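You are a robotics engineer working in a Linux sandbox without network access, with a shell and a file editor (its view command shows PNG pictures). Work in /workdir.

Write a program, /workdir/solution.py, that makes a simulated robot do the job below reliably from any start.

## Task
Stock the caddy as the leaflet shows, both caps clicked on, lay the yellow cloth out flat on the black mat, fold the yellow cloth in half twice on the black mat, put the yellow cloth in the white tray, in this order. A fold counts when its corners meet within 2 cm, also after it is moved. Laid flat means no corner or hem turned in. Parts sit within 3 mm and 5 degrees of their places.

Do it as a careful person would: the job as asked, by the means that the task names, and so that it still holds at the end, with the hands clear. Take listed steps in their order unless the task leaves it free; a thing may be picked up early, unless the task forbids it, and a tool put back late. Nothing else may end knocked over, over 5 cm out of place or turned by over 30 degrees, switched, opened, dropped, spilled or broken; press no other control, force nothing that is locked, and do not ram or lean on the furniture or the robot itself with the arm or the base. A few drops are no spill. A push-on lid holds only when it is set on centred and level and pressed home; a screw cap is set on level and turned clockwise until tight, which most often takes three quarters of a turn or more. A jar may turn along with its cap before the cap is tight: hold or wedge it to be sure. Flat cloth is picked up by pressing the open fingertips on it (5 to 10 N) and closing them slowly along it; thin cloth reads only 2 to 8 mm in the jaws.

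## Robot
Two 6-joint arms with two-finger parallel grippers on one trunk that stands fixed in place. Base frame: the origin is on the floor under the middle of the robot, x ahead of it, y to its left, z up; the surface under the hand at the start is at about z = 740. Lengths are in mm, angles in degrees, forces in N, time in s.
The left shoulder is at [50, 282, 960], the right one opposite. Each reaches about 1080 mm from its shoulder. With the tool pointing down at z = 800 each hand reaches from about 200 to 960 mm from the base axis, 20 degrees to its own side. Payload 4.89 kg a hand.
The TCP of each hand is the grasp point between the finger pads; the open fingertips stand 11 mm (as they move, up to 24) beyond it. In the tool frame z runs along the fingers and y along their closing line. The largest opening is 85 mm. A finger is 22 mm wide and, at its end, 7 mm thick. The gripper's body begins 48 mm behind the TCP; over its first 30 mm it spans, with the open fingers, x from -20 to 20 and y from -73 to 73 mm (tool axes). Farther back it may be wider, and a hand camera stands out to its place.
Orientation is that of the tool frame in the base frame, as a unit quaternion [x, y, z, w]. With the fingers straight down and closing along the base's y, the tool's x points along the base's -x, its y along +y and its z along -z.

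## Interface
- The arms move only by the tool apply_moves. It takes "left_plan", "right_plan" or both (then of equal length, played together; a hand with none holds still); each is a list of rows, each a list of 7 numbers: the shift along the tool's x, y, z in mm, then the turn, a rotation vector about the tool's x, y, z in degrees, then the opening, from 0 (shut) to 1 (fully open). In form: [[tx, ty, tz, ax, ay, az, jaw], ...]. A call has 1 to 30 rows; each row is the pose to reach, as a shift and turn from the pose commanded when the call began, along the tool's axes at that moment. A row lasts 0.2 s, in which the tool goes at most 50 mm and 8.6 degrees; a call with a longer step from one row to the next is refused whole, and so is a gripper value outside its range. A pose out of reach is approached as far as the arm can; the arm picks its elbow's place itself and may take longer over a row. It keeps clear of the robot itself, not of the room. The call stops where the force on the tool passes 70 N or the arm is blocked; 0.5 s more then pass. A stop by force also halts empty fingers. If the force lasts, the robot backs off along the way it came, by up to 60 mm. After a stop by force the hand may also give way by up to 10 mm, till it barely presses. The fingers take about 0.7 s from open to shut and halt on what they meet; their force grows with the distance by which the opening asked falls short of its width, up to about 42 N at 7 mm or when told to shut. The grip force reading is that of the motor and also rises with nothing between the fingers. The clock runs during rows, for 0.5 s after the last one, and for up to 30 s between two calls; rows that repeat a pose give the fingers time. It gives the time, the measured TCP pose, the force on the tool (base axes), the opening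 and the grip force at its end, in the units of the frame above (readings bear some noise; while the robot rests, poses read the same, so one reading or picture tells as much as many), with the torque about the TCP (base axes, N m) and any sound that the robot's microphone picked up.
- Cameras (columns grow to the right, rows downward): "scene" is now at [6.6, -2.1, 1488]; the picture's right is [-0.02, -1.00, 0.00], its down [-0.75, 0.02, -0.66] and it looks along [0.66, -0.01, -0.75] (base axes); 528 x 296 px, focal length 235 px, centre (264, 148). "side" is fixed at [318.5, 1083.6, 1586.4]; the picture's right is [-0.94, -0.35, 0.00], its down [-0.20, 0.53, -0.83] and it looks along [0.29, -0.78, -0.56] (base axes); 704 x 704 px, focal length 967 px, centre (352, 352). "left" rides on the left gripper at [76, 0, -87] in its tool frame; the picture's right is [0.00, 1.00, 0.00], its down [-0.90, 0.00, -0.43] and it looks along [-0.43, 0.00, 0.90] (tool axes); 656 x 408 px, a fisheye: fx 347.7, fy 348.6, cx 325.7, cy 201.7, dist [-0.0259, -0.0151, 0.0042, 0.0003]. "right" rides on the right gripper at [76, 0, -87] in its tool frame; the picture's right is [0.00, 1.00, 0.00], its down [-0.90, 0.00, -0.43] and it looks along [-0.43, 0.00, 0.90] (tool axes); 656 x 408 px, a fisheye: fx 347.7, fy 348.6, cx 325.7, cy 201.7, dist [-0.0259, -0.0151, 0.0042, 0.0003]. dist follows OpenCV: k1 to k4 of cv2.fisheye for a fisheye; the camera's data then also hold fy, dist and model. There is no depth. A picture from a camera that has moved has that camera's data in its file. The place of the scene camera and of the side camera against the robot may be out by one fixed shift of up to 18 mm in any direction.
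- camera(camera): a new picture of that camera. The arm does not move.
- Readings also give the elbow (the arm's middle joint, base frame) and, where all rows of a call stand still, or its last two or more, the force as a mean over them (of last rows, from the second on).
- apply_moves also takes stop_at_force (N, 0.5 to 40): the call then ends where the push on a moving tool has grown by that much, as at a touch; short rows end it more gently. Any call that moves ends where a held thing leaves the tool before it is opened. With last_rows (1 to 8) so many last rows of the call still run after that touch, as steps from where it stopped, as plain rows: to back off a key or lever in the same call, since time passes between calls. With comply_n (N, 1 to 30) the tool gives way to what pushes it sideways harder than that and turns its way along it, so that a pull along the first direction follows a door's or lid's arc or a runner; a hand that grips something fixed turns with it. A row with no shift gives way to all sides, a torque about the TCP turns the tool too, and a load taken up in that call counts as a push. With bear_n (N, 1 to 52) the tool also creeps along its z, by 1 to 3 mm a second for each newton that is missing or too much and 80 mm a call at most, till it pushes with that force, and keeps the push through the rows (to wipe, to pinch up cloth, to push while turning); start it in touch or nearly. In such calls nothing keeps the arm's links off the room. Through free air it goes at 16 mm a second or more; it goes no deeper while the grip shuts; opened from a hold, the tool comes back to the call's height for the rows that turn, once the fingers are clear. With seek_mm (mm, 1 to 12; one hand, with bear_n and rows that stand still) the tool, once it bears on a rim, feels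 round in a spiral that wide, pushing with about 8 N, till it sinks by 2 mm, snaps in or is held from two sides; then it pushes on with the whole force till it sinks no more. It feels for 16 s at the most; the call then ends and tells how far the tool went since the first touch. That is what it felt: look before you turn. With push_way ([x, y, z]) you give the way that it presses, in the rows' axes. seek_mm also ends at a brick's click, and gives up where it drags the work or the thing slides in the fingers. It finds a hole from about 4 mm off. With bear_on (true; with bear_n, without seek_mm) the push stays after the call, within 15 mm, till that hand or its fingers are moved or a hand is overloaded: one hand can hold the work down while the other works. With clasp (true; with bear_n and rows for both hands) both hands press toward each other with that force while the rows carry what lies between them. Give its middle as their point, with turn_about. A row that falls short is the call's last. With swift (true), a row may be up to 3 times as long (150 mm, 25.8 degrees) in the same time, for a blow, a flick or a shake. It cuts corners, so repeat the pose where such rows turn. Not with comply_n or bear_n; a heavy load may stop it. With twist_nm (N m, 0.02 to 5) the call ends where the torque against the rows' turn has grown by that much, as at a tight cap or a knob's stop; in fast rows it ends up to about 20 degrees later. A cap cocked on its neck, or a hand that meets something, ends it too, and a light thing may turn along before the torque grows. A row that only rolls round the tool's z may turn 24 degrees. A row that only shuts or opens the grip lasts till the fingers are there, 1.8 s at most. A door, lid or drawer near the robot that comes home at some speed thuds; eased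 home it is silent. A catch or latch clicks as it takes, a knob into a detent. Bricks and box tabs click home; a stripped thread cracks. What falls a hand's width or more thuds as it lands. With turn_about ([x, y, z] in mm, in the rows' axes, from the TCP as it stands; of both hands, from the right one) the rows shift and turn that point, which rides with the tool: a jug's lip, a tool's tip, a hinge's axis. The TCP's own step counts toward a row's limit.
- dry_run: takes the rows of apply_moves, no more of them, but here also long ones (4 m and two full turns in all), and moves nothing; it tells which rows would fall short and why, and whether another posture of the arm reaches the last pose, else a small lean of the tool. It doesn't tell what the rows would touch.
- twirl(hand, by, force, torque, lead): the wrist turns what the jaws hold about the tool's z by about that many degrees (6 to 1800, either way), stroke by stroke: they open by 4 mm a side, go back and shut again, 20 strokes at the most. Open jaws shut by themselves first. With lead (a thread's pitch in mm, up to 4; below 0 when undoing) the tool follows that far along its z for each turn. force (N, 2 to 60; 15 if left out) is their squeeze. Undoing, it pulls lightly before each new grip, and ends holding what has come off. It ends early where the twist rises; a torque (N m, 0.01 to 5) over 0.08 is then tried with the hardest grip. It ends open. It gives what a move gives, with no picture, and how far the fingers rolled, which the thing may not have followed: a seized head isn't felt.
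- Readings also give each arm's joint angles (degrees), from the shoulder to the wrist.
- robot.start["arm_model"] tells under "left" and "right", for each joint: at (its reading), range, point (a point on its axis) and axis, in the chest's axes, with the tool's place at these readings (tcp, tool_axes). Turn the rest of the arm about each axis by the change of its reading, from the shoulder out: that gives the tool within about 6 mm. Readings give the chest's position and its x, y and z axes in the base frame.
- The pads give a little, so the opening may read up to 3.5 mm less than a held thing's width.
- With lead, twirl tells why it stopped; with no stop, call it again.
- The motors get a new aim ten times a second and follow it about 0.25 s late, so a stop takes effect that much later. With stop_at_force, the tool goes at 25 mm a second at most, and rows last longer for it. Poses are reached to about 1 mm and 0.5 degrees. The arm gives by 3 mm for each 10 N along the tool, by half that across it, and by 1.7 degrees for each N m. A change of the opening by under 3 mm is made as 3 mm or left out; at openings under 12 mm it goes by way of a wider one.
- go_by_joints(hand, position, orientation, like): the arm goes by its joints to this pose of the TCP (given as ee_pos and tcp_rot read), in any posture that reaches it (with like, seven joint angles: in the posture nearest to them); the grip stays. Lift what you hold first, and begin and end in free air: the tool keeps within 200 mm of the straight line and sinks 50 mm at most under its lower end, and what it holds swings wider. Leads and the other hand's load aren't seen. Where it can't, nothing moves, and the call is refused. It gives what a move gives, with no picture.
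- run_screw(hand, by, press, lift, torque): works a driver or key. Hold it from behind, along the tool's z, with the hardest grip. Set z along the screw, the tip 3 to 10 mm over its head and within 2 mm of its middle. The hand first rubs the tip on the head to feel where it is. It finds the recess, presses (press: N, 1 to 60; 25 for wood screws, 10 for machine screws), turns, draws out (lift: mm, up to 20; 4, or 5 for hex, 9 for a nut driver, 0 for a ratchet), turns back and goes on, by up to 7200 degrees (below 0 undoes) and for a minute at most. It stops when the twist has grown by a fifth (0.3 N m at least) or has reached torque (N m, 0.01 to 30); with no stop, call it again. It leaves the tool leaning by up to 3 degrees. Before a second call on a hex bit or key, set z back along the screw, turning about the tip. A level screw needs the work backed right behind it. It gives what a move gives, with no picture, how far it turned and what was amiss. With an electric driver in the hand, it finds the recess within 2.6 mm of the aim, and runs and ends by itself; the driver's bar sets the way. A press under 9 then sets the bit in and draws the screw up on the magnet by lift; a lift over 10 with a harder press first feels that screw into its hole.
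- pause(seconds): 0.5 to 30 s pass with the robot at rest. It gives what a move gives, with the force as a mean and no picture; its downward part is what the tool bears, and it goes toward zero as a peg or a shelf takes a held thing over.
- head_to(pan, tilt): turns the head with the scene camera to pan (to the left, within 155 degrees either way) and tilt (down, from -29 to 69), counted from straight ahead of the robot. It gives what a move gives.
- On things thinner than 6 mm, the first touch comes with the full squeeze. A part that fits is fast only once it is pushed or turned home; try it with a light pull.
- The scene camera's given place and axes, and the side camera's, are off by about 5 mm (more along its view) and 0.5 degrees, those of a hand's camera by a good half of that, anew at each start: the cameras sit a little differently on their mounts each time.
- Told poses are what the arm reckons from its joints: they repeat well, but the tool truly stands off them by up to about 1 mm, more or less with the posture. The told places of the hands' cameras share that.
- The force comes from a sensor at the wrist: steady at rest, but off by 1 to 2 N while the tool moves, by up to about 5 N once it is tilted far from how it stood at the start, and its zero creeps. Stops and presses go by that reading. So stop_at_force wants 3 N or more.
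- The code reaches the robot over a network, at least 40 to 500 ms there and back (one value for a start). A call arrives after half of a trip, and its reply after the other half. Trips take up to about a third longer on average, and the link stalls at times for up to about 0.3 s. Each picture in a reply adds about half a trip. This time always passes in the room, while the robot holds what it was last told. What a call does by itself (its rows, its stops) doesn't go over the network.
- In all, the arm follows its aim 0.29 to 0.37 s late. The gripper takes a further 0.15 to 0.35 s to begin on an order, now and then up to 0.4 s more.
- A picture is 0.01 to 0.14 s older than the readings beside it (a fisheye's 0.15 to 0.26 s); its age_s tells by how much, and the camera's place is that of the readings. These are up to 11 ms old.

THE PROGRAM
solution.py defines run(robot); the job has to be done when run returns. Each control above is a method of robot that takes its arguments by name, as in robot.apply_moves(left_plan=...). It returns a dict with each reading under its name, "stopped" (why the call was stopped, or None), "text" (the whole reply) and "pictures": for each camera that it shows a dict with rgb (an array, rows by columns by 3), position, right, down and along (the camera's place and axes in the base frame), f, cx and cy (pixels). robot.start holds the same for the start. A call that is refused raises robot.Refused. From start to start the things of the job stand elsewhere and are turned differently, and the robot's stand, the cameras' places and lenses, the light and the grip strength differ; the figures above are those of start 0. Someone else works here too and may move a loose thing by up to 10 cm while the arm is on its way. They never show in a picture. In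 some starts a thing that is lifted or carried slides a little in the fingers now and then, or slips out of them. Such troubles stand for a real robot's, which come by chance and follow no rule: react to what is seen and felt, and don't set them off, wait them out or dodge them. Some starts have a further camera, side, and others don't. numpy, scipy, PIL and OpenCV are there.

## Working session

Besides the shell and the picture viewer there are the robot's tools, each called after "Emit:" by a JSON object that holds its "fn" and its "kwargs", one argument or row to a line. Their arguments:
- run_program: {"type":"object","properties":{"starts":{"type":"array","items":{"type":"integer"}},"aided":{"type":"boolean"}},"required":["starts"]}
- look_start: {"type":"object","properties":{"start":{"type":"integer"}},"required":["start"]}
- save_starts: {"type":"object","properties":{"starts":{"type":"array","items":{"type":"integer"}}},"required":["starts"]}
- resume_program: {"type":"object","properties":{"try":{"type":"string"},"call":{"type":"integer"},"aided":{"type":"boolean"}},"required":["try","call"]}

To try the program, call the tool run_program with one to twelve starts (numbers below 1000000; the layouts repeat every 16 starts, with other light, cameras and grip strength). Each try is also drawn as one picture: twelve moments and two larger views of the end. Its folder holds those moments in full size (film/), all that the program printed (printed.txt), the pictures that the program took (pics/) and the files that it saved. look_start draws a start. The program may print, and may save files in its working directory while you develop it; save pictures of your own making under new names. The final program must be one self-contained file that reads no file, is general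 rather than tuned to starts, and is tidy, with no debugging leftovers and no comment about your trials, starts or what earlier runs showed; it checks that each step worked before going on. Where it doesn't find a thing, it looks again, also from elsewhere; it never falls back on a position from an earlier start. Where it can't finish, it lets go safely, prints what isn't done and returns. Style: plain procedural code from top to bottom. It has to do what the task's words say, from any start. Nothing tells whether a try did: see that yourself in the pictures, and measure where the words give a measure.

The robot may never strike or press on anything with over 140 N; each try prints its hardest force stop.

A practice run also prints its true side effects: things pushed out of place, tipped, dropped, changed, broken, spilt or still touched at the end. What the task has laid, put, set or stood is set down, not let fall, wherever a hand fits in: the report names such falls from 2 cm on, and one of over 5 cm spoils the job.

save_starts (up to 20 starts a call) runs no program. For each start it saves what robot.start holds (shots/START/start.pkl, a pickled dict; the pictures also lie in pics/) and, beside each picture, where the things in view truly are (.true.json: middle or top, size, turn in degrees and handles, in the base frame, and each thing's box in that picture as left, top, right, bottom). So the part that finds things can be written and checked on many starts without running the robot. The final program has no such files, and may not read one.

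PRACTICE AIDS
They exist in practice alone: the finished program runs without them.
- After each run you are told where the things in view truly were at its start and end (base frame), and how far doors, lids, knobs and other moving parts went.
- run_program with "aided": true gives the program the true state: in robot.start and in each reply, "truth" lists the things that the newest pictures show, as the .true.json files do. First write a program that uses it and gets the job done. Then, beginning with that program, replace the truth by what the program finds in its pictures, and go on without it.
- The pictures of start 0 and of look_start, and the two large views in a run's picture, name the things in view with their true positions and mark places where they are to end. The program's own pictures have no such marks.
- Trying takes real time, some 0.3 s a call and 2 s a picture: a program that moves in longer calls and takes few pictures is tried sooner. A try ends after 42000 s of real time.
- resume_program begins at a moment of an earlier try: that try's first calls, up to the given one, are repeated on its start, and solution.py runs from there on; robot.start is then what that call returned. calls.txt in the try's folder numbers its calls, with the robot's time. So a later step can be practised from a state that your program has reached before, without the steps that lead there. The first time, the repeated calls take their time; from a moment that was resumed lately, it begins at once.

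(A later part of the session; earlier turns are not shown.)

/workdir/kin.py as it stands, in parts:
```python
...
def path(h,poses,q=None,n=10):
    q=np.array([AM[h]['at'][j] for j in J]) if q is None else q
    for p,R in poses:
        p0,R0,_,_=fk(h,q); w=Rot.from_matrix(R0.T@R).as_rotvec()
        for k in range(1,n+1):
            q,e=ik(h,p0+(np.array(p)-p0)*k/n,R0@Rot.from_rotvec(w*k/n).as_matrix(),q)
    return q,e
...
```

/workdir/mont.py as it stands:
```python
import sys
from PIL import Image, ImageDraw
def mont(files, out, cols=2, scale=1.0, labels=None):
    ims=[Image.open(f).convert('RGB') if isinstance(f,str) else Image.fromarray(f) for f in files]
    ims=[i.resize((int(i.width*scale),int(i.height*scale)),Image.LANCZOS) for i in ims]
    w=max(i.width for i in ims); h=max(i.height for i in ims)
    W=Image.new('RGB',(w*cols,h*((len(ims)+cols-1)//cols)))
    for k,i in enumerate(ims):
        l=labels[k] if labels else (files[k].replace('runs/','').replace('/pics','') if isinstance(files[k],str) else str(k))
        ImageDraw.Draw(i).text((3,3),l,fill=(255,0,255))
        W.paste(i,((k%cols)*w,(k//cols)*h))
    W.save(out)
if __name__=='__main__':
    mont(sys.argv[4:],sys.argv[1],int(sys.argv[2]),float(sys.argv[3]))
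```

View /workdir/v/m.png

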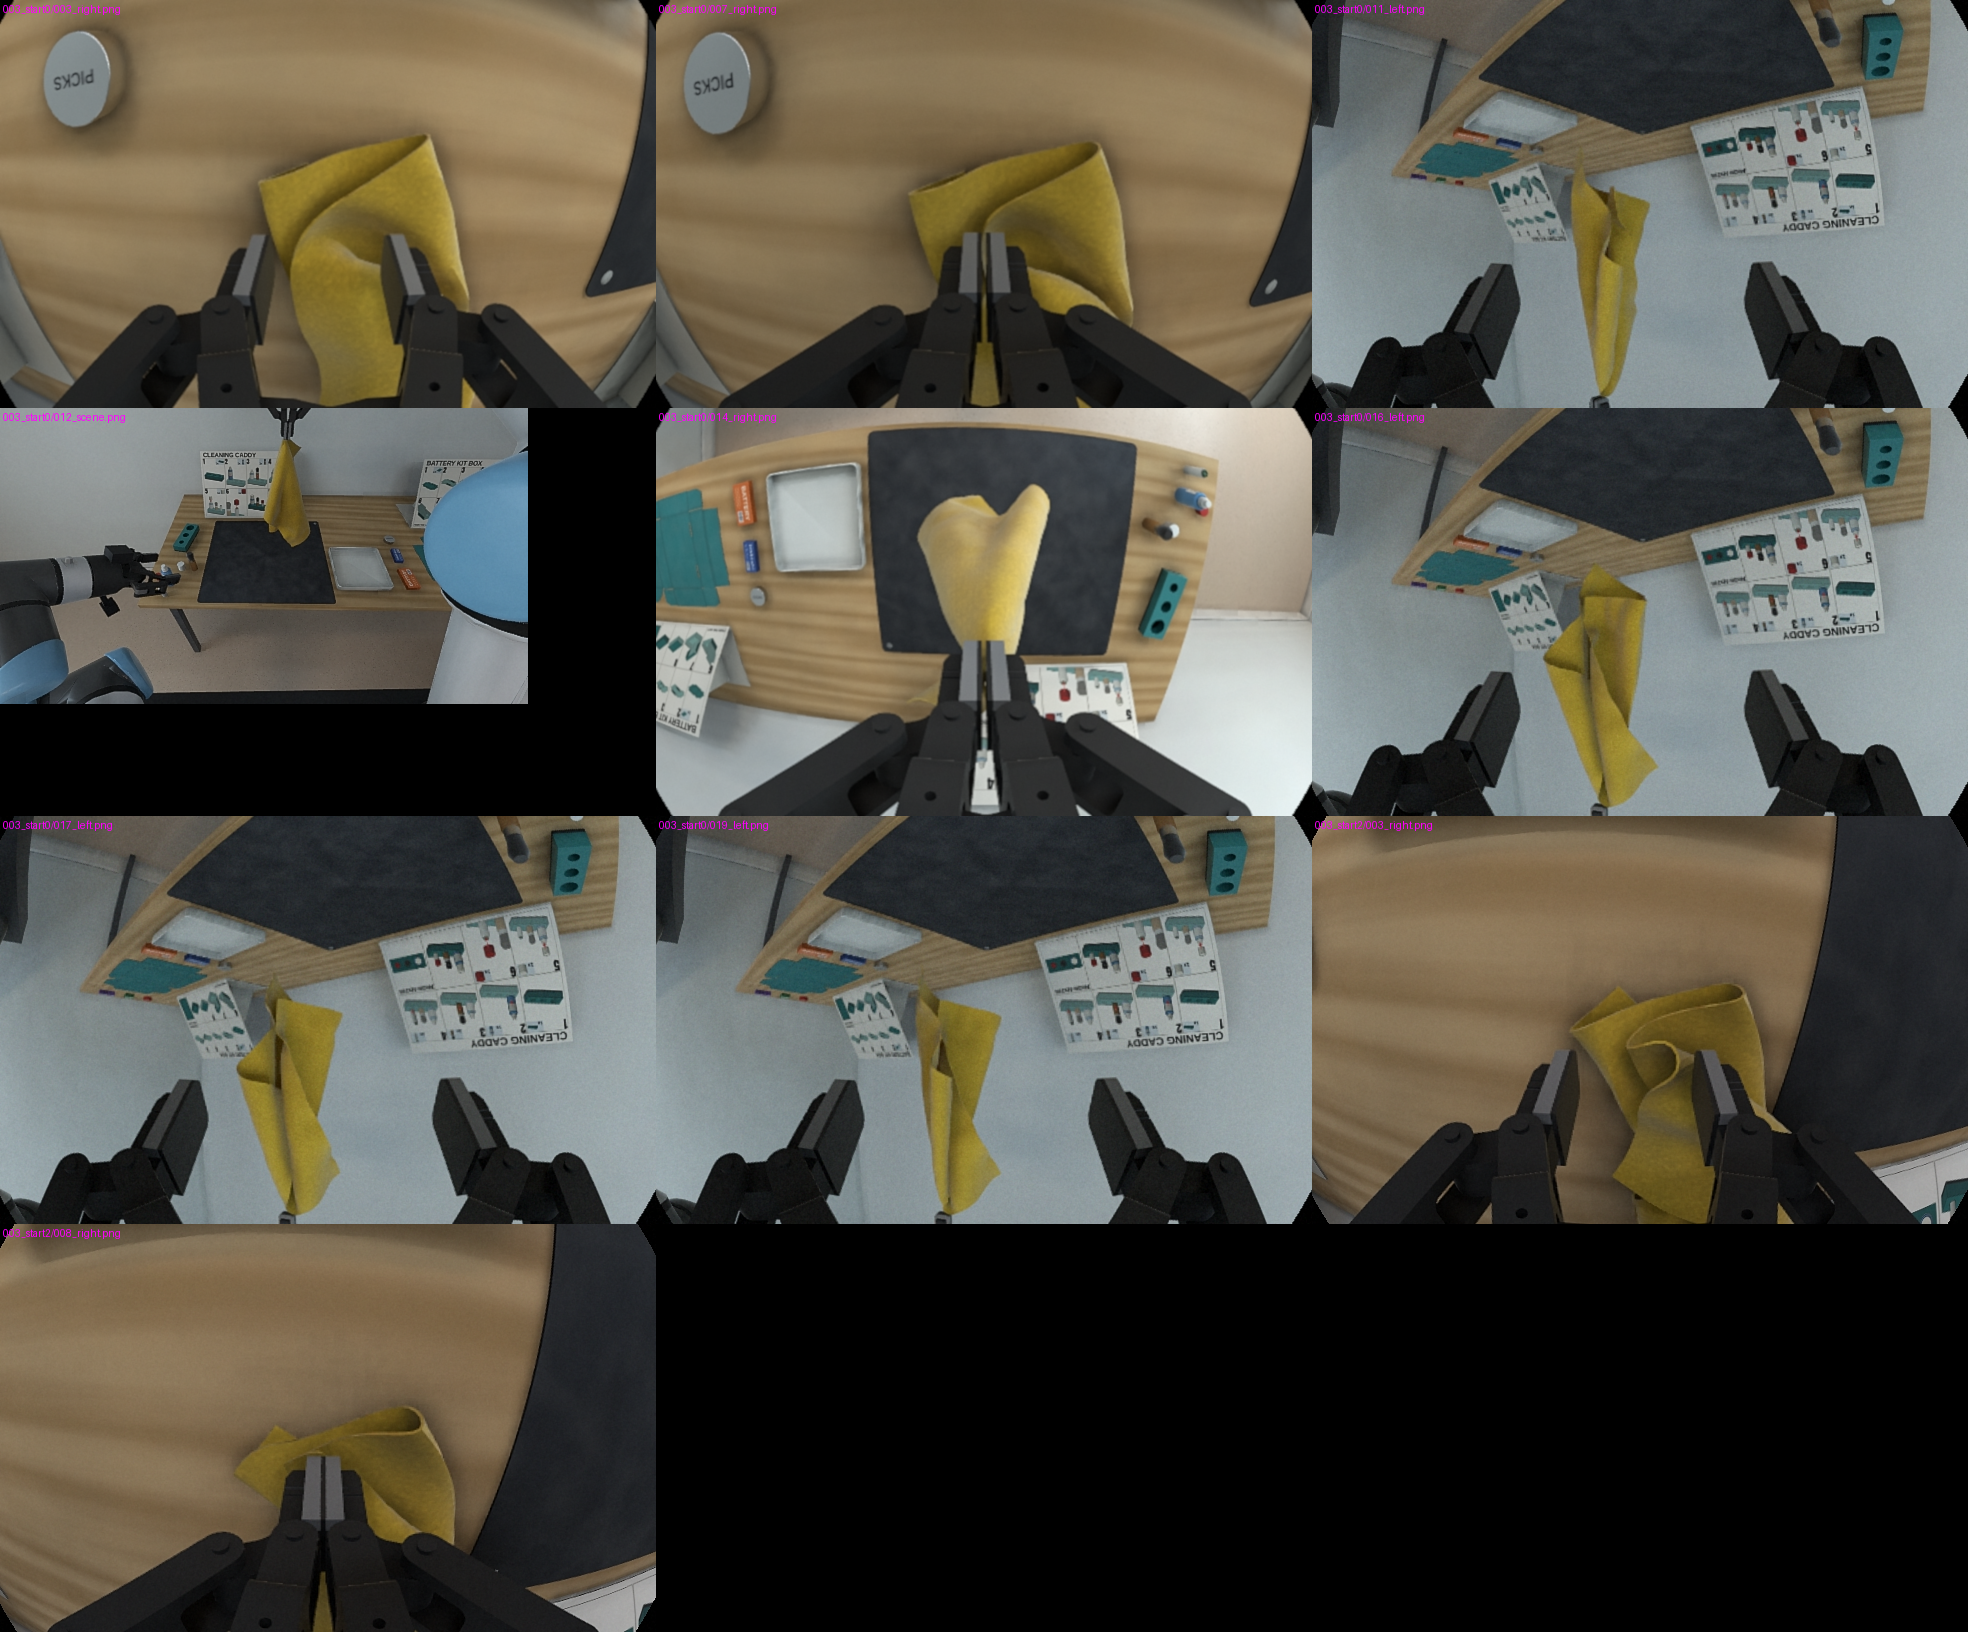

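```bash
cd /workdir; cat > lib0.py <<'E'
import pickle, time
import numpy as np, cv2
from scipy.spatial.transform import Rotation as Rot

S = {}
def down(yaw=0.0, pitch=0.0, roll=0.0):
    return Rot.from_euler('z', yaw, degrees=True).as_matrix() @ Rot.from_euler('y', pitch, degrees=True).as_matrix() @ Rot.from_euler('x', roll, degrees=True).as_matrix() @ np.diag([-1.0, 1, -1])
def aim(az, dip, roll=0):
    return down(az, -(90 - dip)) @ Rot.from_euler('z', roll, degrees=True).as_matrix()
def note(r):
    S['r'] = r
    return r
def pose(h):
    r = S['r']
    return np.array(r[h + '_ee_pos'], float), Rot.from_quat(r[h + '_tcp_rot']).as_matrix()
JAW = {'left': 1.0, 'right': 1.0}
def begin(robot):
    r = robot.start
    if 'left_ee_pos' not in r: r = robot.pause(seconds=0.5)
    note(r)
    for h in JAW: JAW[h] = 0.0 if r[h + '_width'] < 12 else min(1, r[h + '_width'] / 85)
def play(robot, paths, **kw):
    """paths: hand -> list of (p, R, jaw)"""
    n = len(next(iter(paths.values())))
    for a in range(0, n, 30):
        plans = {}
        for h, P in paths.items():
            p0, R0 = pose(h) if a == 0 else P[a - 1][:2]
            plans[h + '_plan'] = [[*map(float, R0.T @ (p - p0)), *map(float, Rot.from_matrix(R0.T @ R).as_rotvec(degrees=True)), float(j)] for p, R, j in P[a:a + 30]]
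            JAW[h] = P[-1][2]
        t0 = time.time()
        r = note(robot.apply_moves(**plans, **kw))
        print('go', n, 'rows', '%.1fs' % (time.time() - t0), 't', r['time_s'], r['stopped'], *[(h, r[h + '_ee_pos'], r[h + '_force'], r[h + '_width'], r[h + '_finger_force']) for h in paths])
        if r['text'][:6] != 'time_s': print('   !!', r['text'].split('time_s')[0])
    return r
def go(robot, step=48, turn=8.3, hold=0, ramp=1, **kw):
    goals = {h: kw.pop(h) for h in ('left', 'right') if h in kw}
    n = 1; d = {}
    for h, g in goals.items():
        p0, R0 = pose(h)
        p, R, j = g
        p = p0 if p is None else np.array(p, float); R = R0 if R is None else R
        j = JAW[h] if j is None else j
        w = Rot.from_matrix(R0.T @ R).as_rotvec()
        d[h] = p0, R0, p - p0, w, j
        n = max(n, int(np.ceil(np.linalg.norm(p - p0) / step)), int(np.ceil(np.degrees(np.linalg.norm(w)) / turn)))
    s = np.r_[np.cumsum(np.convolve(np.ones(n) / n, np.ones(ramp) / ramp)), np.ones(hold)]
    return play(robot, {h: [(p0 + t * k, R0 @ Rot.from_rotvec(w * k).as_matrix(), j) for k in s] for h, (p0, R0, t, w, j) in d.items()}, **kw)
def shot(robot, cam, name):
    r = robot.camera(camera=cam)
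    p = r['pictures'][cam]
    pickle.dump((p, r.get('truth'), {k: v for k, v in S['r'].items() if k not in ('pictures',)}), open(name + '.pkl', 'wb'))
    cv2.imwrite('s_' + name + '.png', p['rgb'][..., ::-1])
    print('shot', name)
    return cloth_truth(r)
def cloth_truth(r):
    for t in r.get('truth') or []:
        if t['name'] == 'yellow cloth':
            print('   cloth', np.array(t['own_corners']).astype(int).tolist(), t['lies_open'], t['top_z'], {k: v for k, v in t.items() if k not in ('name', 'centre', 'corners', 'top_z', 'own_corners', 'lies_open', 'box')})
            return np.array(t['own_corners'])
def jaws(robot, seq, hands=('left', 'right'), **kw):
    return play(robot, {h: [(*pose(h), j) for j in seq] for h in hands}, **kw)
E
cat lib0.py > solution.py; cat >> solution.py <<'E'

def run(robot):
    begin(robot)
    go(robot, left=([460, 230, 1080], aim(-40, 60), 1))
    go(robot, left=([500, 20, 980], aim(-40, 25), 1))
    C = shot(robot, 'left', 'a')
    C = (C + shot(robot, 'scene', 'b')) / 2
    c = C[np.argmin(C[:, 2])] + [0, 0, 14]
    R = aim(-40, 25)
    go(robot, left=(c - R[:, 2] * 90, R, 1))
    shot(robot, 'left', 'c')
    go(robot, left=(c - R[:, 2] * 8, R, 1))
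    shot(robot, 'left', 'd')
    jaws(robot, [0], ['left'])
    shot(robot, 'left', 'e')
    go(robot, left=([580, 40, 1150], aim(-40, 70), 0), right=([580, -230, 1150], down(60), 0), ramp=4)
    shot(robot, 'scene', 'f')
    jaws(robot, [.7], ['right'])
    go(robot, left=([580, 40, 1300], aim(-40, 90), 0), right=([480, -260, 1100], aim(50, 60), 1), ramp=4)
    go(robot, right=([430, -170, 1080], aim(50, 25), 1))
    shot(robot, 'right', 'g')
    for k, y in enumerate((0, 40, 80)):
        go(robot, left=(None, down(y), 0), ramp=5)
        shot(robot, 'right', 'h%d' % k)
    shot(robot, 'left', 'i'); shot(robot, 'scene', 'j')
E
cat runs/003_start0/calls.txt | tail -3
```

```text
15 17.0 s camera
16 18.4 s pause
17 18.6 s camera
```

Emit:
{"fn": "resume_program", "kwargs": {
  "try": "003_start0",
  "call": 16,
  "aided": true
}}

```text
start 0: the program ran to its end; ended at 48 s after 24 calls; force stops 0; side effects: polish cloth is still touched; picture: runs/004_start0/film.png
truly, at the start (base frame, mm): cleaning caddy middle [786.0, 333.0, 756.0], turned 168.0 degrees; screen spray middle [548.0, 345.0, 792.0], turned -125.0 degrees; dusting brush middle [615.0, 269.0, 787.0], turned -102.0 degrees; swab tube middle [493.0, 355.0, 773.0], turned 165.0 degrees; spray cap middle [620.0, 320.0, 754.0], turned 44.0 degrees; swab tube top middle [571.0, 399.0, 750.0], turned -161.0 degrees; yellow cloth middle [924.0, -416.0, 759.0], its own corners [[915.0, -433.0, 741.0], [1016.0, -378.0, 741.0], [949.0, -463.0, 773.0], [812.0, -466.0, 741.0]], 23% lying open; black mat top [683.0, -21.0, 742.0], turned -91.0 degrees; white tray top [604.0, -384.0, 744.0], turned -91.0 degrees; white tray middle [604.0, -384.0, 752.0], turned -91.0 degrees;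 bit packet middle [669.0, -566.0, 748.0], turned -5.0 degrees; pick tin middle [764.0, -568.0, 748.0], turned -91.0 degrees; battery packet middle [549.0, -563.0, 748.0], turned 2.0 degrees; teal kit box inner wall middle [641.0, -689.0, 741.0], turned to -0.0 degrees (shut 90.0, open 0.0); teal kit box wall top middle [640.0, -718.0, 741.0], turned to -0.0 degrees (shut 90.0, open 0.0); teal kit box front wall middle [640.0, -747.0, 741.0], turned to -0.0 degrees (shut 90.0, open 0.0)
truly, at the end (base frame, mm): cleaning caddy middle [786.0, 333.0, 756.0], turned 168.0 degrees; screen spray middle [548.0, 345.0, 792.0], turned -125.0 degrees; dusting brush middle [615.0, 269.0, 787.0], turned -102.0 degrees; swab tube middle [493.0, 355.0, 773.0], turned 165.0 degrees; spray cap middle [620.0, 320.0, 754.0], turned 44.0 degrees; swab tube top middle [571.0, 399.0, 750.0], turned -161.0 degrees; yellow cloth middle [590.0, 61.0, 1110.0], its own corners [[578.0, 28.0, 1287.0], [571.0, 122.0, 1031.0], [606.0, 27.0, 919.0], [573.0, 29.0, 1062.0]], 12% lying open; black mat top [683.0, -21.0, 742.0], turned -91.0 degrees; white tray top [604.0, -384.0, 744.0], turned -91.0 degrees; white tray middle [604.0, -384.0, 752.0], turned -91.0 degrees
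truly, parts that move: teal kit box inner wall turns from 90 (shut) to 0 (open) degrees: -0 at the start, -0 to -0 on the way, -0 at the end; teal kit box wall top turns from 90 (shut) to 0 (open) degrees: -0 at the start, -0 to -0 on the way, -0 at the end; teal kit box front wall turns from 90 (shut) to 0 (open) degrees: -0 at the start, -0 to -0 on the way, -0 at the end; teal kit box left front ear turns from 90 (shut) to 0 (open) degrees: -0 at the start, -0 to -0 on the way, -0 at the end
go 4 rows 5.3s t 20.0 None ('left', [460.1, 230.5, 1080.4], [0.8, -0.6, -0.2], 85.2, 0.0)
go 5 rows 7.8s t 22.0 None ('left', [499.6, 19.9, 980.2], [2.1, -1.3, -1.0], 85.2, 0.0)
shot a
   cloth [[552, -78, 902], [571, -54, 953], [655, -17, 1201], [567, -82, 1077]] 0.13 1257.0 {}
shot b
   cloth [[552, -76, 902], [573, -53, 953], [655, -19, 1200], [566, -82, 1077]] 0.13 1257.0 {}
go 2 rows 4.7s t 24.1 None ('left', [488.8, -24.6, 954.5], [2.3, -1.1, -1.3], 85.2, 0.1)
shot c
   cloth [[552, -76, 902], [572, -54, 953], [655, -19, 1200], [566, -82, 1078]] 0.13 1257.0 {}
go 2 rows 5.0s t 25.7 None ('left', [546.3, -72.4, 918.5], [2.1, -1.2, -1.0], 85.2, 0.1)
shot d
   cloth [[552, -76, 903], [572, -53, 953], [654, -18, 1200], [566, -82, 1078]] 0.13 1257.0 {}
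go 1 rows 7.5s t 28.3 None ('left', [546.6, -72.1, 918.5], [2.2, -1.3, -1.0], 1.5, 39.7)
shot e
   cloth [[552, -77, 902], [571, -54, 953], [655, -18, 1201], [567, -82, 1077]] 0.13 1257.0 {}
go 9 rows 12.8s t 31.3 None ('left', [579.1, 39.4, 1151.1], [0.5, -0.9, -0.4], 1.5, 39.3) ('right', [579.1, -230.7, 1150.2], [0.3, -0.1, -0.4], 1.2, 42.1)
shot f
   cloth [[574, 43, 1134], [655, -41, 899], [570, -265, 1062], [570, -92, 1038]] 0.25 1174.0 {}
go 1 rows 8.8s t 33.7 None ('right', [579.1, -230.4, 1150.1], [1.0, 0.2, -0.6], 59.2, 0.0)
go 7 rows 9.4s t 36.1 None ('left', [579.7, 40.1, 1300.5], [-0.7, 0.1, -0.3], 1.5, 39.7) ('right', [480.3, -259.4, 1100.6], [-0.4, 1.9, -0.5], 85.2, 0.1)
go 5 rows 7.4s t 38.1 None ('right', [429.2, -170.7, 1079.4], [0.8, 1.8, -1.4], 85.2, 0.0)
shot g
   cloth [[572, 47, 1286], [660, -15, 1034], [553, 16, 924], [592, 56, 1068]] 0.13 1313.0 {}
go 9 rows 11.4s t 41.1 None ('left', [580.4, 39.8, 1300.6], [-0.3, 0.0, -0.5], 1.5, 40.1)
shot h0
   cloth [[569, 40, 1287], [665, 64, 1032], [574, 12, 921], [568, 48, 1065]] 0.12 1310.0 {}
go 9 rows 12.8s t 44.1 None ('left', [580.5, 39.8, 1300.7], [-0.1, 0.1, 0.1], 1.5, 40.2)
shot h1
   cloth [[572, 32, 1287], [629, 108, 1031], [592, 12, 919], [566, 37, 1063]] 0.12 1310.0 {}
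go 9 rows 13.0s t 47.1 None ('left', [580.0, 39.6, 1300.7], [-0.4, -0.2, -0.6], 1.5, 39.5)
shot h2
   cloth [[578, 28, 1287], [573, 122, 1031], [607, 27, 919], [572, 28, 1062]] 0.13 1310.0 {}
shot i
   cloth [[578, 28, 1287], [569, 121, 1031], [606, 28, 919], [574, 28, 1062]] 0.12 1310.0 {}
shot j
   cloth [[578, 28, 1287], [569, 121, 1031], [605, 28, 919], [574, 28, 1062]] 0.13 1310.0 {}
```

```bash
cd /workdir; python3 mont.py v/m.png 3 1 runs/004_start0/s_*.png
```

```text
(no output)
```

View /workdir/v/m.png

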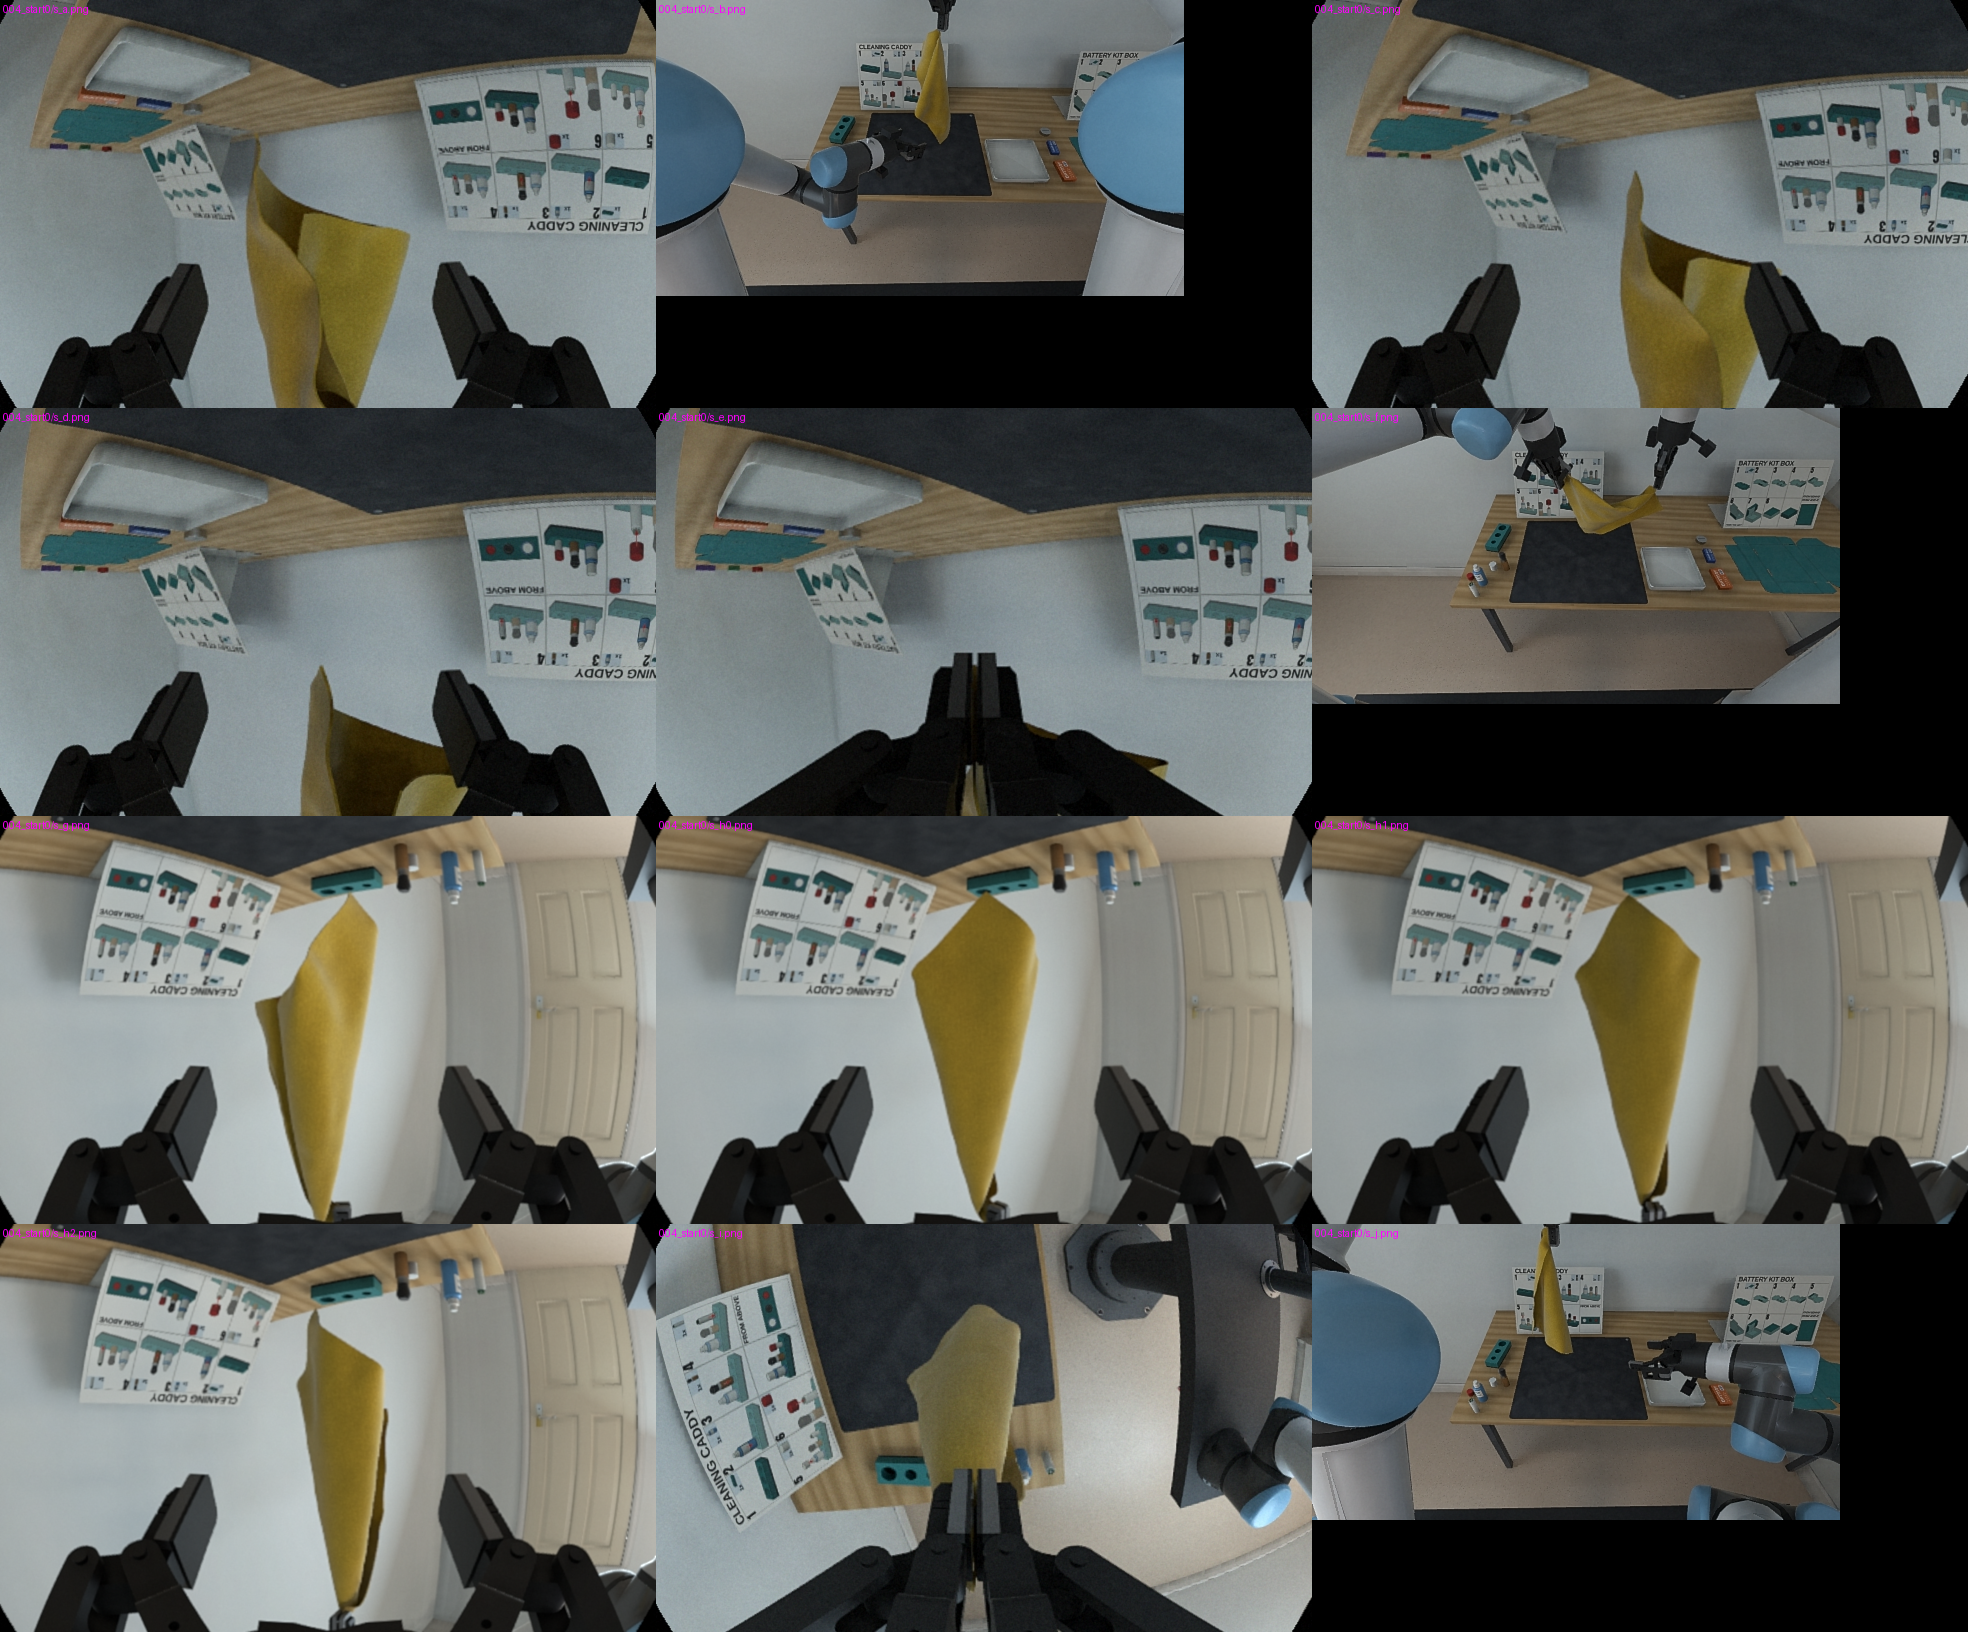

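```bash
cd /workdir; cat >> lib0.py <<'E'
def spin(robot, h, deg, ramp=5, rate=20):
    p, R = pose(h); n = int(np.ceil(abs(deg) / rate))
    s = np.cumsum(np.convolve(np.ones(n) / n, np.ones(ramp) / ramp))
    return play(robot, {h: [(p, Rot.from_euler('z', deg * k, degrees=True).as_matrix() @ R, JAW[h]) for k in s]})
E
python3 -c "
from kin import *
np.set_printoptions(precision=0,suppress=True,linewidth=200)
for y in (0,80,-100,-140): print(y,path('left',[([580,40,1300],aim(y,90))]))
"
cat lib0.py > solution.py; cat >> solution.py <<'E'

def run(robot):
    begin(robot)
    for k in range(4):
        spin(robot, 'left', -53)
        C = shot(robot, 'right', 'a%d' % k)
    robot.pause(seconds=1)
    C = shot(robot, 'right', 'b')
    d = pose('left')[0] - C[1]; az = np.degrees(np.arctan2(d[1], d[0])); print(az)
    R = aim(az, 20)
    c = C[1] + [0, 0, 3]
    go(robot, right=(c - R[:, 2] * 80, R, .6))
    shot(robot, 'right', 'c')
    go(robot, right=(c - R[:, 2] * 0, R, .6))
    shot(robot, 'right', 'd')
    jaws(robot, [0], ['right'])
    shot(robot, 'right', 'e')
    go(robot, left=([600, 100, 1130], None, 0), right=([600, -130, 1130], aim(az, 90), 0), ramp=4)
    shot(robot, 'scene', 'f'); shot(robot, 'side', 'g'); shot(robot, 'left', 'h'); shot(robot, 'right', 'i')
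E
tail -3 runs/004_start0/calls.txt
```

```text
0 (array([24., 27., 31., 59., 90., 24.]), np.float64(0.14156264047875528))
80 (array([ 24.,  27.,  31.,  59.,  90., 104.]), np.float64(0.14168108290062864))
-100 (array([ 24.,  27.,  31.,  59.,  90., -76.]), np.float64(0.14142946799282732))
-140 (array([  24.,   27.,   31.,   59.,   90., -116.]), np.float64(0.1410926269710732))
38 47.4 s camera
39 47.8 s camera
40 48.2 s camera
```

Emit:
{"fn": "resume_program", "kwargs": {
  "try": "004_start0",
  "call": 37,
  "aided": true
}}

```text
start 0: the program ran to its end; ended at 72 s after 21 calls; force stops 0; side effects: polish cloth is still touched; picture: runs/005_start0/film.png
truly, at the start (base frame, mm): cleaning caddy middle [786.0, 333.0, 756.0], turned 168.0 degrees; screen spray middle [548.0, 345.0, 792.0], turned -125.0 degrees; dusting brush middle [615.0, 269.0, 787.0], turned -102.0 degrees; swab tube middle [493.0, 355.0, 773.0], turned 165.0 degrees; spray cap middle [620.0, 320.0, 754.0], turned 44.0 degrees; swab tube top middle [571.0, 399.0, 750.0], turned -161.0 degrees; yellow cloth middle [924.0, -416.0, 759.0], its own corners [[915.0, -433.0, 741.0], [1016.0, -378.0, 741.0], [949.0, -463.0, 773.0], [812.0, -466.0, 741.0]], 23% lying open; black mat top [683.0, -21.0, 742.0], turned -91.0 degrees; white tray top [604.0, -384.0, 744.0], turned -91.0 degrees; white tray middle [604.0, -384.0, 752.0], turned -91.0 degrees; bit packet middle [669.0, -566.0, 748.0], turned -5.0 degrees; pick tin middle [764.0, -568.0, 748.0], turned -91.0 degrees; battery packet middle [549.0, -563.0, 748.0], turned 2.0 degrees; teal kit box inner wall middle [641.0, -689.0, 741.0], turned to -0.0 degrees (shut 90.0, open 0.0); teal kit box wall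 top middle [640.0, -718.0, 741.0], turned to -0.0 degrees (shut 90.0, open 0.0); teal kit box front wall middle [640.0, -747.0, 741.0], turned to -0.0 degrees (shut 90.0, open 0.0)
truly, at the end (base frame, mm): cleaning caddy middle [786.0, 333.0, 756.0], turned 168.0 degrees; screen spray middle [548.0, 345.0, 792.0], turned -125.0 degrees; dusting brush middle [615.0, 269.0, 787.0], turned -102.0 degrees; swab tube middle [493.0, 355.0, 773.0], turned 165.0 degrees; spray cap middle [620.0, 320.0, 754.0], turned 44.0 degrees; swab tube top middle [571.0, 399.0, 750.0], turned -161.0 degrees; yellow cloth middle [582.0, 84.0, 935.0], its own corners [[608.0, 108.0, 1116.0], [590.0, 42.0, 856.0], [603.0, 119.0, 743.0], [616.0, 99.0, 887.0]], 11% lying open; black mat top [683.0, -21.0, 742.0], turned -91.0 degrees; white tray top [604.0, -384.0, 744.0], turned -91.0 degrees
truly, parts that move: teal kit box inner wall turns from 90 (shut) to 0 (open) degrees: -0 at the start, -0 to -0 on the way, -0 at the end; teal kit box wall top turns from 90 (shut) to 0 (open) degrees: -0 at the start, -0 to -0 on the way, -0 at the end; teal kit box front wall turns from 90 (shut) to 0 (open) degrees: -0 at the start, -0 to -0 on the way, -0 at the end
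go 7 rows 8.3s t 49.4 None ('left', [580.0, 39.5, 1300.3], [-0.2, -0.1, -0.5], 1.5, 39.2)
shot a0
   cloth [[570, 34, 1287], [640, 94, 1029], [580, 20, 916], [566, 48, 1060]] 0.12 1309.0 {}
go 7 rows 9.9s t 52.0 None ('left', [580.1, 39.7, 1299.9], [-0.6, -0.1, -0.1], 1.5, 39.3)
shot a1
   cloth [[569, 45, 1287], [658, 26, 1028], [566, 33, 915], [580, 59, 1059]] 0.12 1309.0 {}
go 7 rows 8.7s t 54.6 None ('left', [579.9, 39.7, 1300.8], [-0.6, -0.2, -0.2], 1.5, 39.0)
shot a2
   cloth [[578, 51, 1288], [619, -26, 1028], [567, 45, 915], [597, 48, 1059]] 0.12 1309.0 {}
go 7 rows 9.1s t 57.2 None ('left', [580.3, 39.7, 1300.3], [-0.7, -0.2, 0.3], 1.5, 39.3)
shot a3
   cloth [[588, 48, 1287], [559, -26, 1027], [579, 56, 914], [598, 30, 1058]] 0.12 1309.0 {}
shot b
   cloth [[588, 48, 1287], [556, -26, 1027], [580, 57, 914], [597, 31, 1058]] 0.12 1309.0 {}
69.70243022777134
go 3 rows 8.8s t 62.0 None ('right', [529.9, -96.7, 1057.9], [0.3, 1.7, -1.5], 51.2, 0.0)
shot c
   cloth [[588, 48, 1287], [559, -25, 1027], [581, 56, 914], [598, 34, 1059]] 0.12 1309.0 {}
go 2 rows 5.2s t 63.8 None ('right', [555.5, -25.7, 1030.0], [0.8, 1.5, -1.4], 51.2, 0.1)
shot d
   cloth [[588, 49, 1287], [568, 1, 1025], [583, 51, 914], [610, 30, 1060]] 0.1 1309.0 {}
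go 1 rows 12.0s t 66.6 None ('right', [556.5, -26.1, 1030.4], [0.7, 1.3, -1.7], 0.0, 23.7)
shot e
   cloth [[588, 48, 1287], [590, 4, 1030], [572, 59, 914], [605, 37, 1059]] 0.1 1309.0 {}
go 12 rows 16.5s t 70.2 None ('left', [600.3, 99.8, 1129.8], [-0.9, -0.2, 0.8], 1.5, 39.4) ('right', [598.9, -129.4, 1130.7], [0.0, -0.3, -0.2], 0.0, 24.2)
shot f
   cloth [[608, 108, 1116], [589, 40, 856], [603, 118, 743], [621, 99, 888]] 0.11 1138.0 {}
shot g
   cloth [[608, 108, 1116], [592, 41, 856], [602, 119, 743], [617, 101, 887]] 0.11 1138.0 {}
shot h
   cloth [[608, 108, 1116], [583, 39, 856], [602, 119, 743], [620, 93, 887]] 0.11 1138.0 {}
shot i
   cloth [[608, 108, 1116], [590, 41, 856], [603, 119, 743], [620, 100, 887]] 0.11 1138.0 {}
```

```bash
cd /workdir; python3 mont.py v/m.png 4 0.75 runs/005_start0/s_*.png; tail -6 runs/005_start0/calls.txt
```

```text
53 66.9 s camera
54 70.2 s apply_moves
55 70.5 s camera
56 70.8 s camera
57 71.2 s camera
58 71.6 s camera
```

View /workdir/v/m.png

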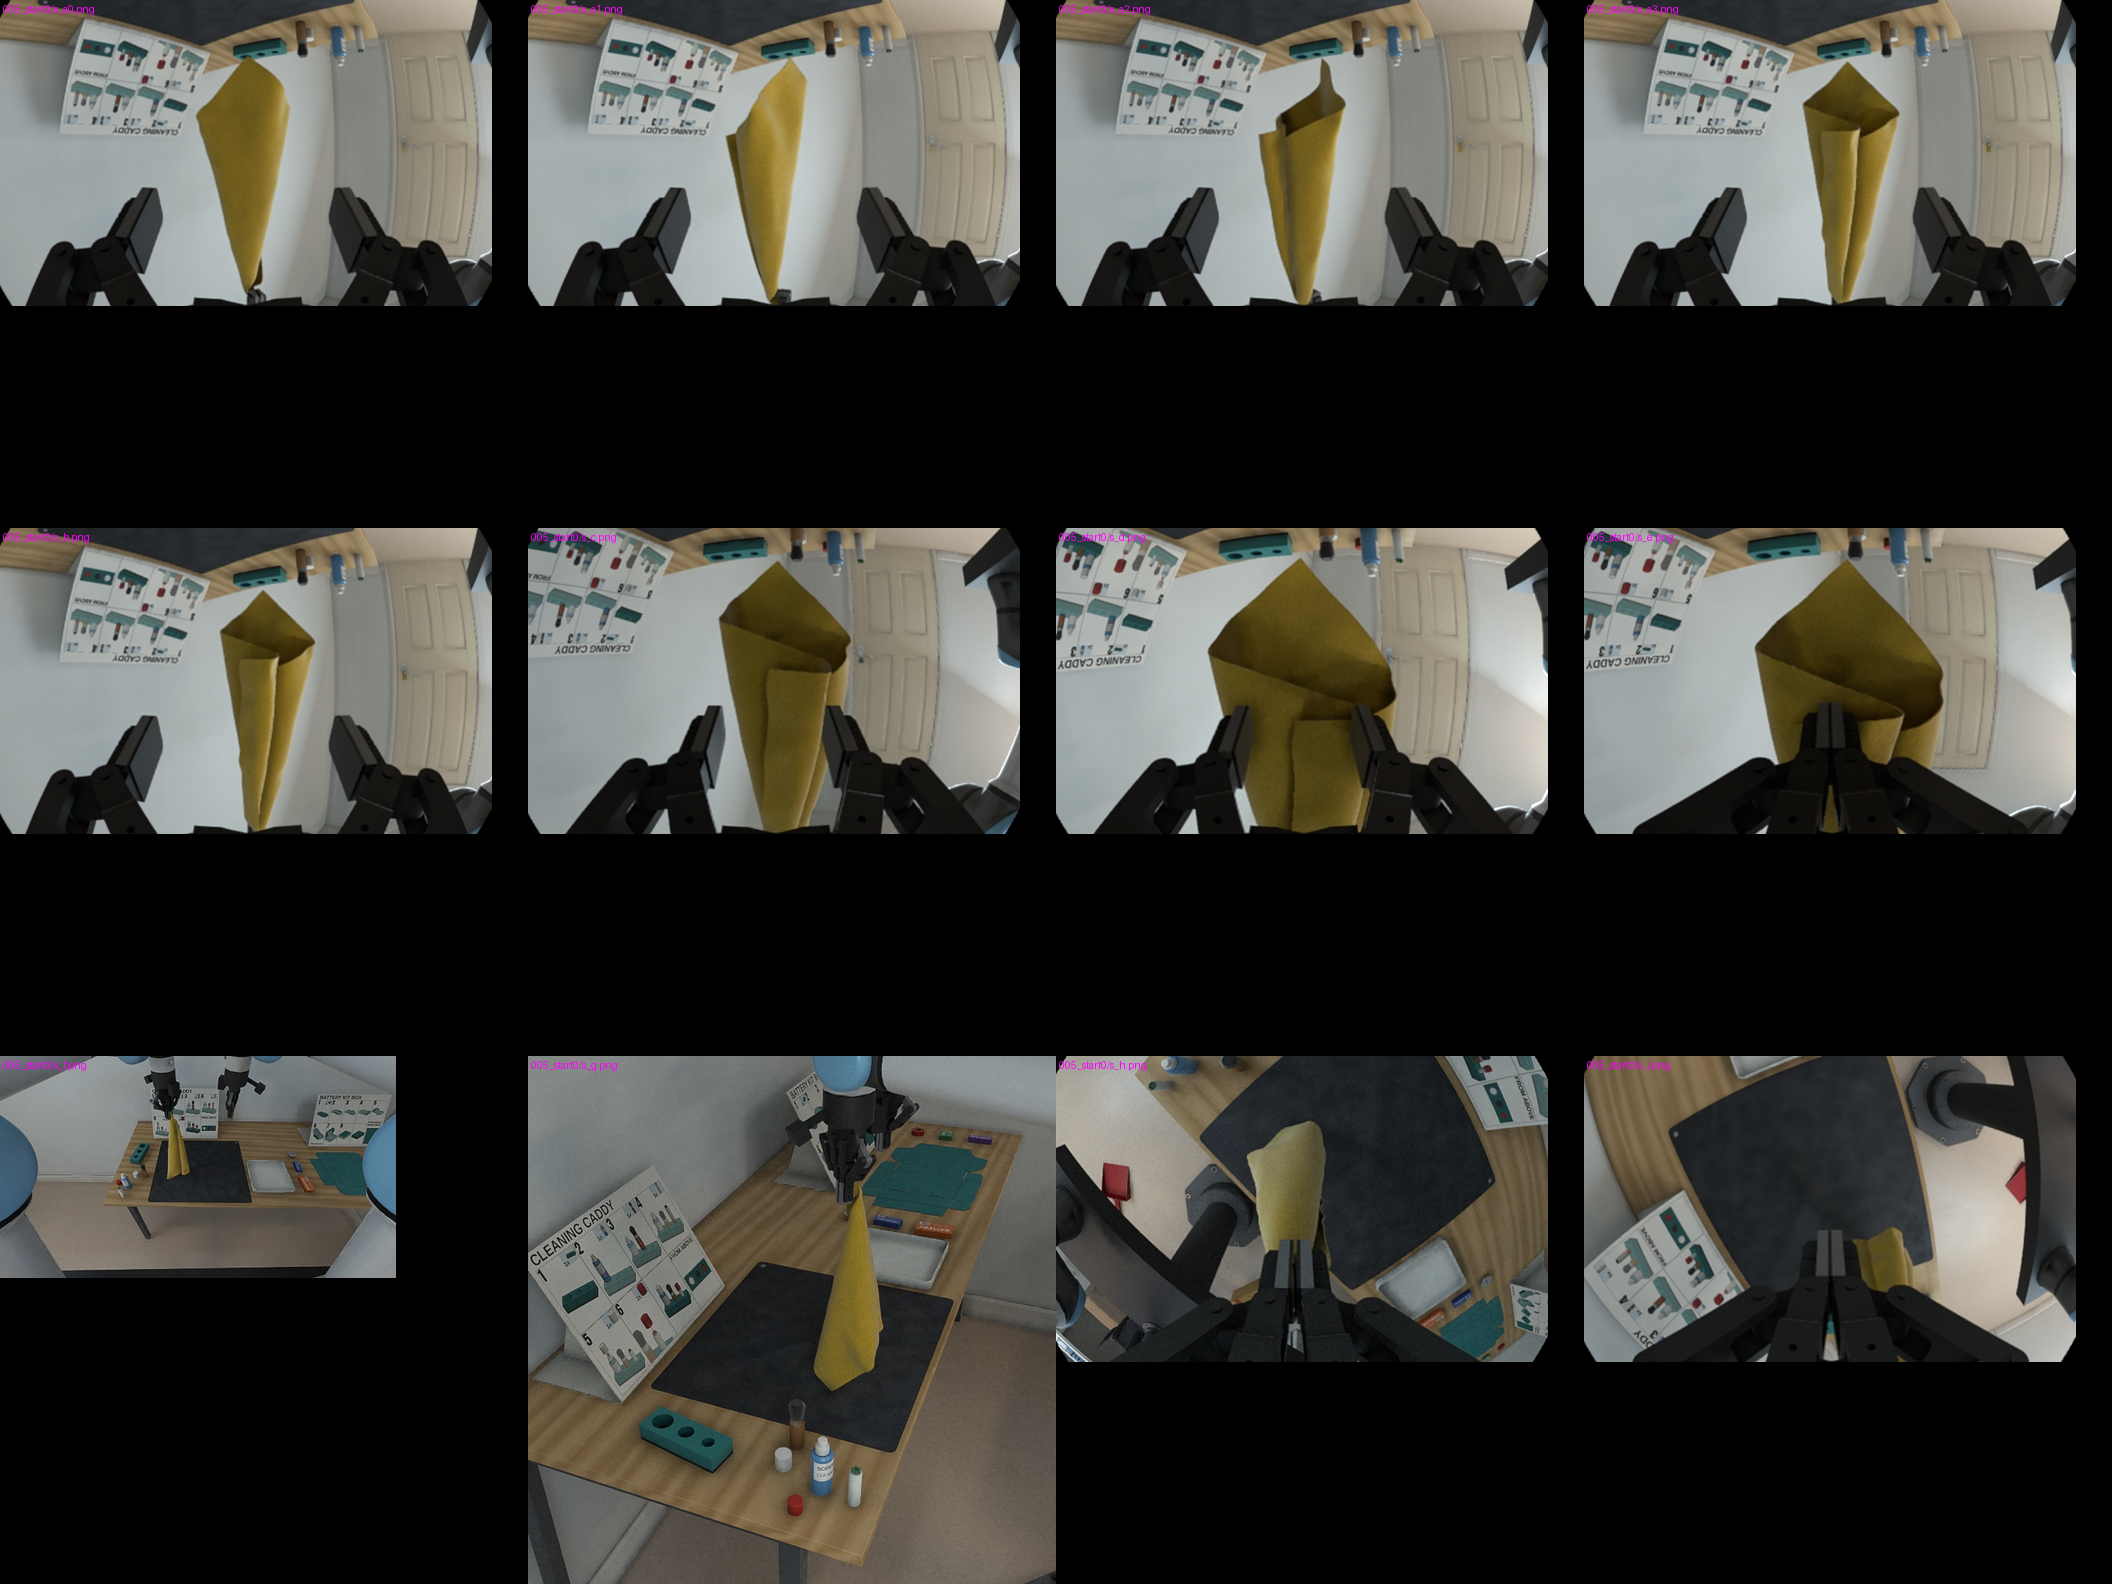

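```bash
cd /workdir; cat >> lib0.py <<'E'
def tip(w):
    return 11 + np.sqrt(57.15 ** 2 - (w / 2 - 5.8) ** 2) - 43.8
def through(robot, pts, step=40, ramp=1, **kw):
    """pts: hand -> list of way points (position only), same count"""
    P = {h: np.array([pose(h)[0]] + [np.array(p, float) for p in v]) for h, v in pts.items()}
    seg = np.max([np.linalg.norm(np.diff(v, axis=0), axis=1) for v in P.values()], axis=0)
    t = np.r_[0, np.cumsum(seg)]; n = int(np.ceil(t[-1] / step))
    s = np.cumsum(np.convolve(np.ones(n) / n, np.ones(ramp) / ramp)) * t[-1]
    return play(robot, {h: [(np.array([np.interp(k, t, v[:, i]) for i in range(3)]), pose(h)[1], JAW[h]) for k in s] for h, v in P.items()}, **kw)
def touch(robot, hands, depth=15, force=4):
    return go(robot, step=4, stop_at_force=force, **{h: (pose(h)[0] - [0, 0, depth], None, None) for h in hands})
def pinch(robot, hands, w0, n=6, press=0):
    ws = np.linspace(w0, 0, n + 1)[1:]
    return play(robot, {h: [(pose(h)[0] + [0, 0, tip(w) - tip(w0) + press + 0.02 * k], pose(h)[1], w / 85) for k, w in enumerate(list(ws) + [0, 0, 0])] for h in hands})
E
cat lib0.py > solution.py; cat >> solution.py <<'E'

def run(robot):
    begin(robot)
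    go(robot, left=([680, -190, 1160], down(-90), 0), right=([560, -400, 1080], down(60), 1), ramp=4)
    through(robot, {'left': [[680, -190, 1110], [680, 130, 800], [680, 200, 790]]}, ramp=2)
    go(robot, right=([640, -120, 1000], down(20, 10), .5))
    C = shot(robot, 'right', 'a'); shot(robot, 'side', 'b')
    c = C[2] + [0, 25, 0]
    go(robot, right=([c[0], c[1], 800], down(0), .5))
    shot(robot, 'right', 'c')
    go(robot, right=([c[0], c[1], 774], down(0), .5))
    touch(robot, ['right'])
    shot(robot, 'right', 'd')
    pinch(robot, ['right'], 42)
    shot(robot, 'right', 'e')
    go(robot, right=([c[0], c[1], 830], down(0), 0))
    shot(robot, 'right', 'f'); shot(robot, 'side', 'g')
E
cat > sh.sh <<'E'
#!/bin/bash
# sh.sh [cols] [scale]: montage of the newest run's saved pictures
d=$(ls -d /workdir/runs/* | tail -1)
python3 - "$d" "${1:-3}" "${2:-1}" <<'P'
import sys,glob,numpy as np
from PIL import Image
sys.path.insert(0,'/workdir'); from mont import mont
fs=sorted(glob.glob(sys.argv[1]+'/s_*.png')); ims=[]
for f in fs:
    i=Image.open(f).convert('RGB')
    if i.height>600: i=i.crop((30,150,686,558))
    ims.append(np.array(i))
mont(ims,'/workdir/v/m.png',int(sys.argv[2]),float(sys.argv[3]),[f.split('/')[-1] for f in fs])
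P
tail -4 $d/calls.txt; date
E
chmod +x sh.sh
```

```text
(no output)
```

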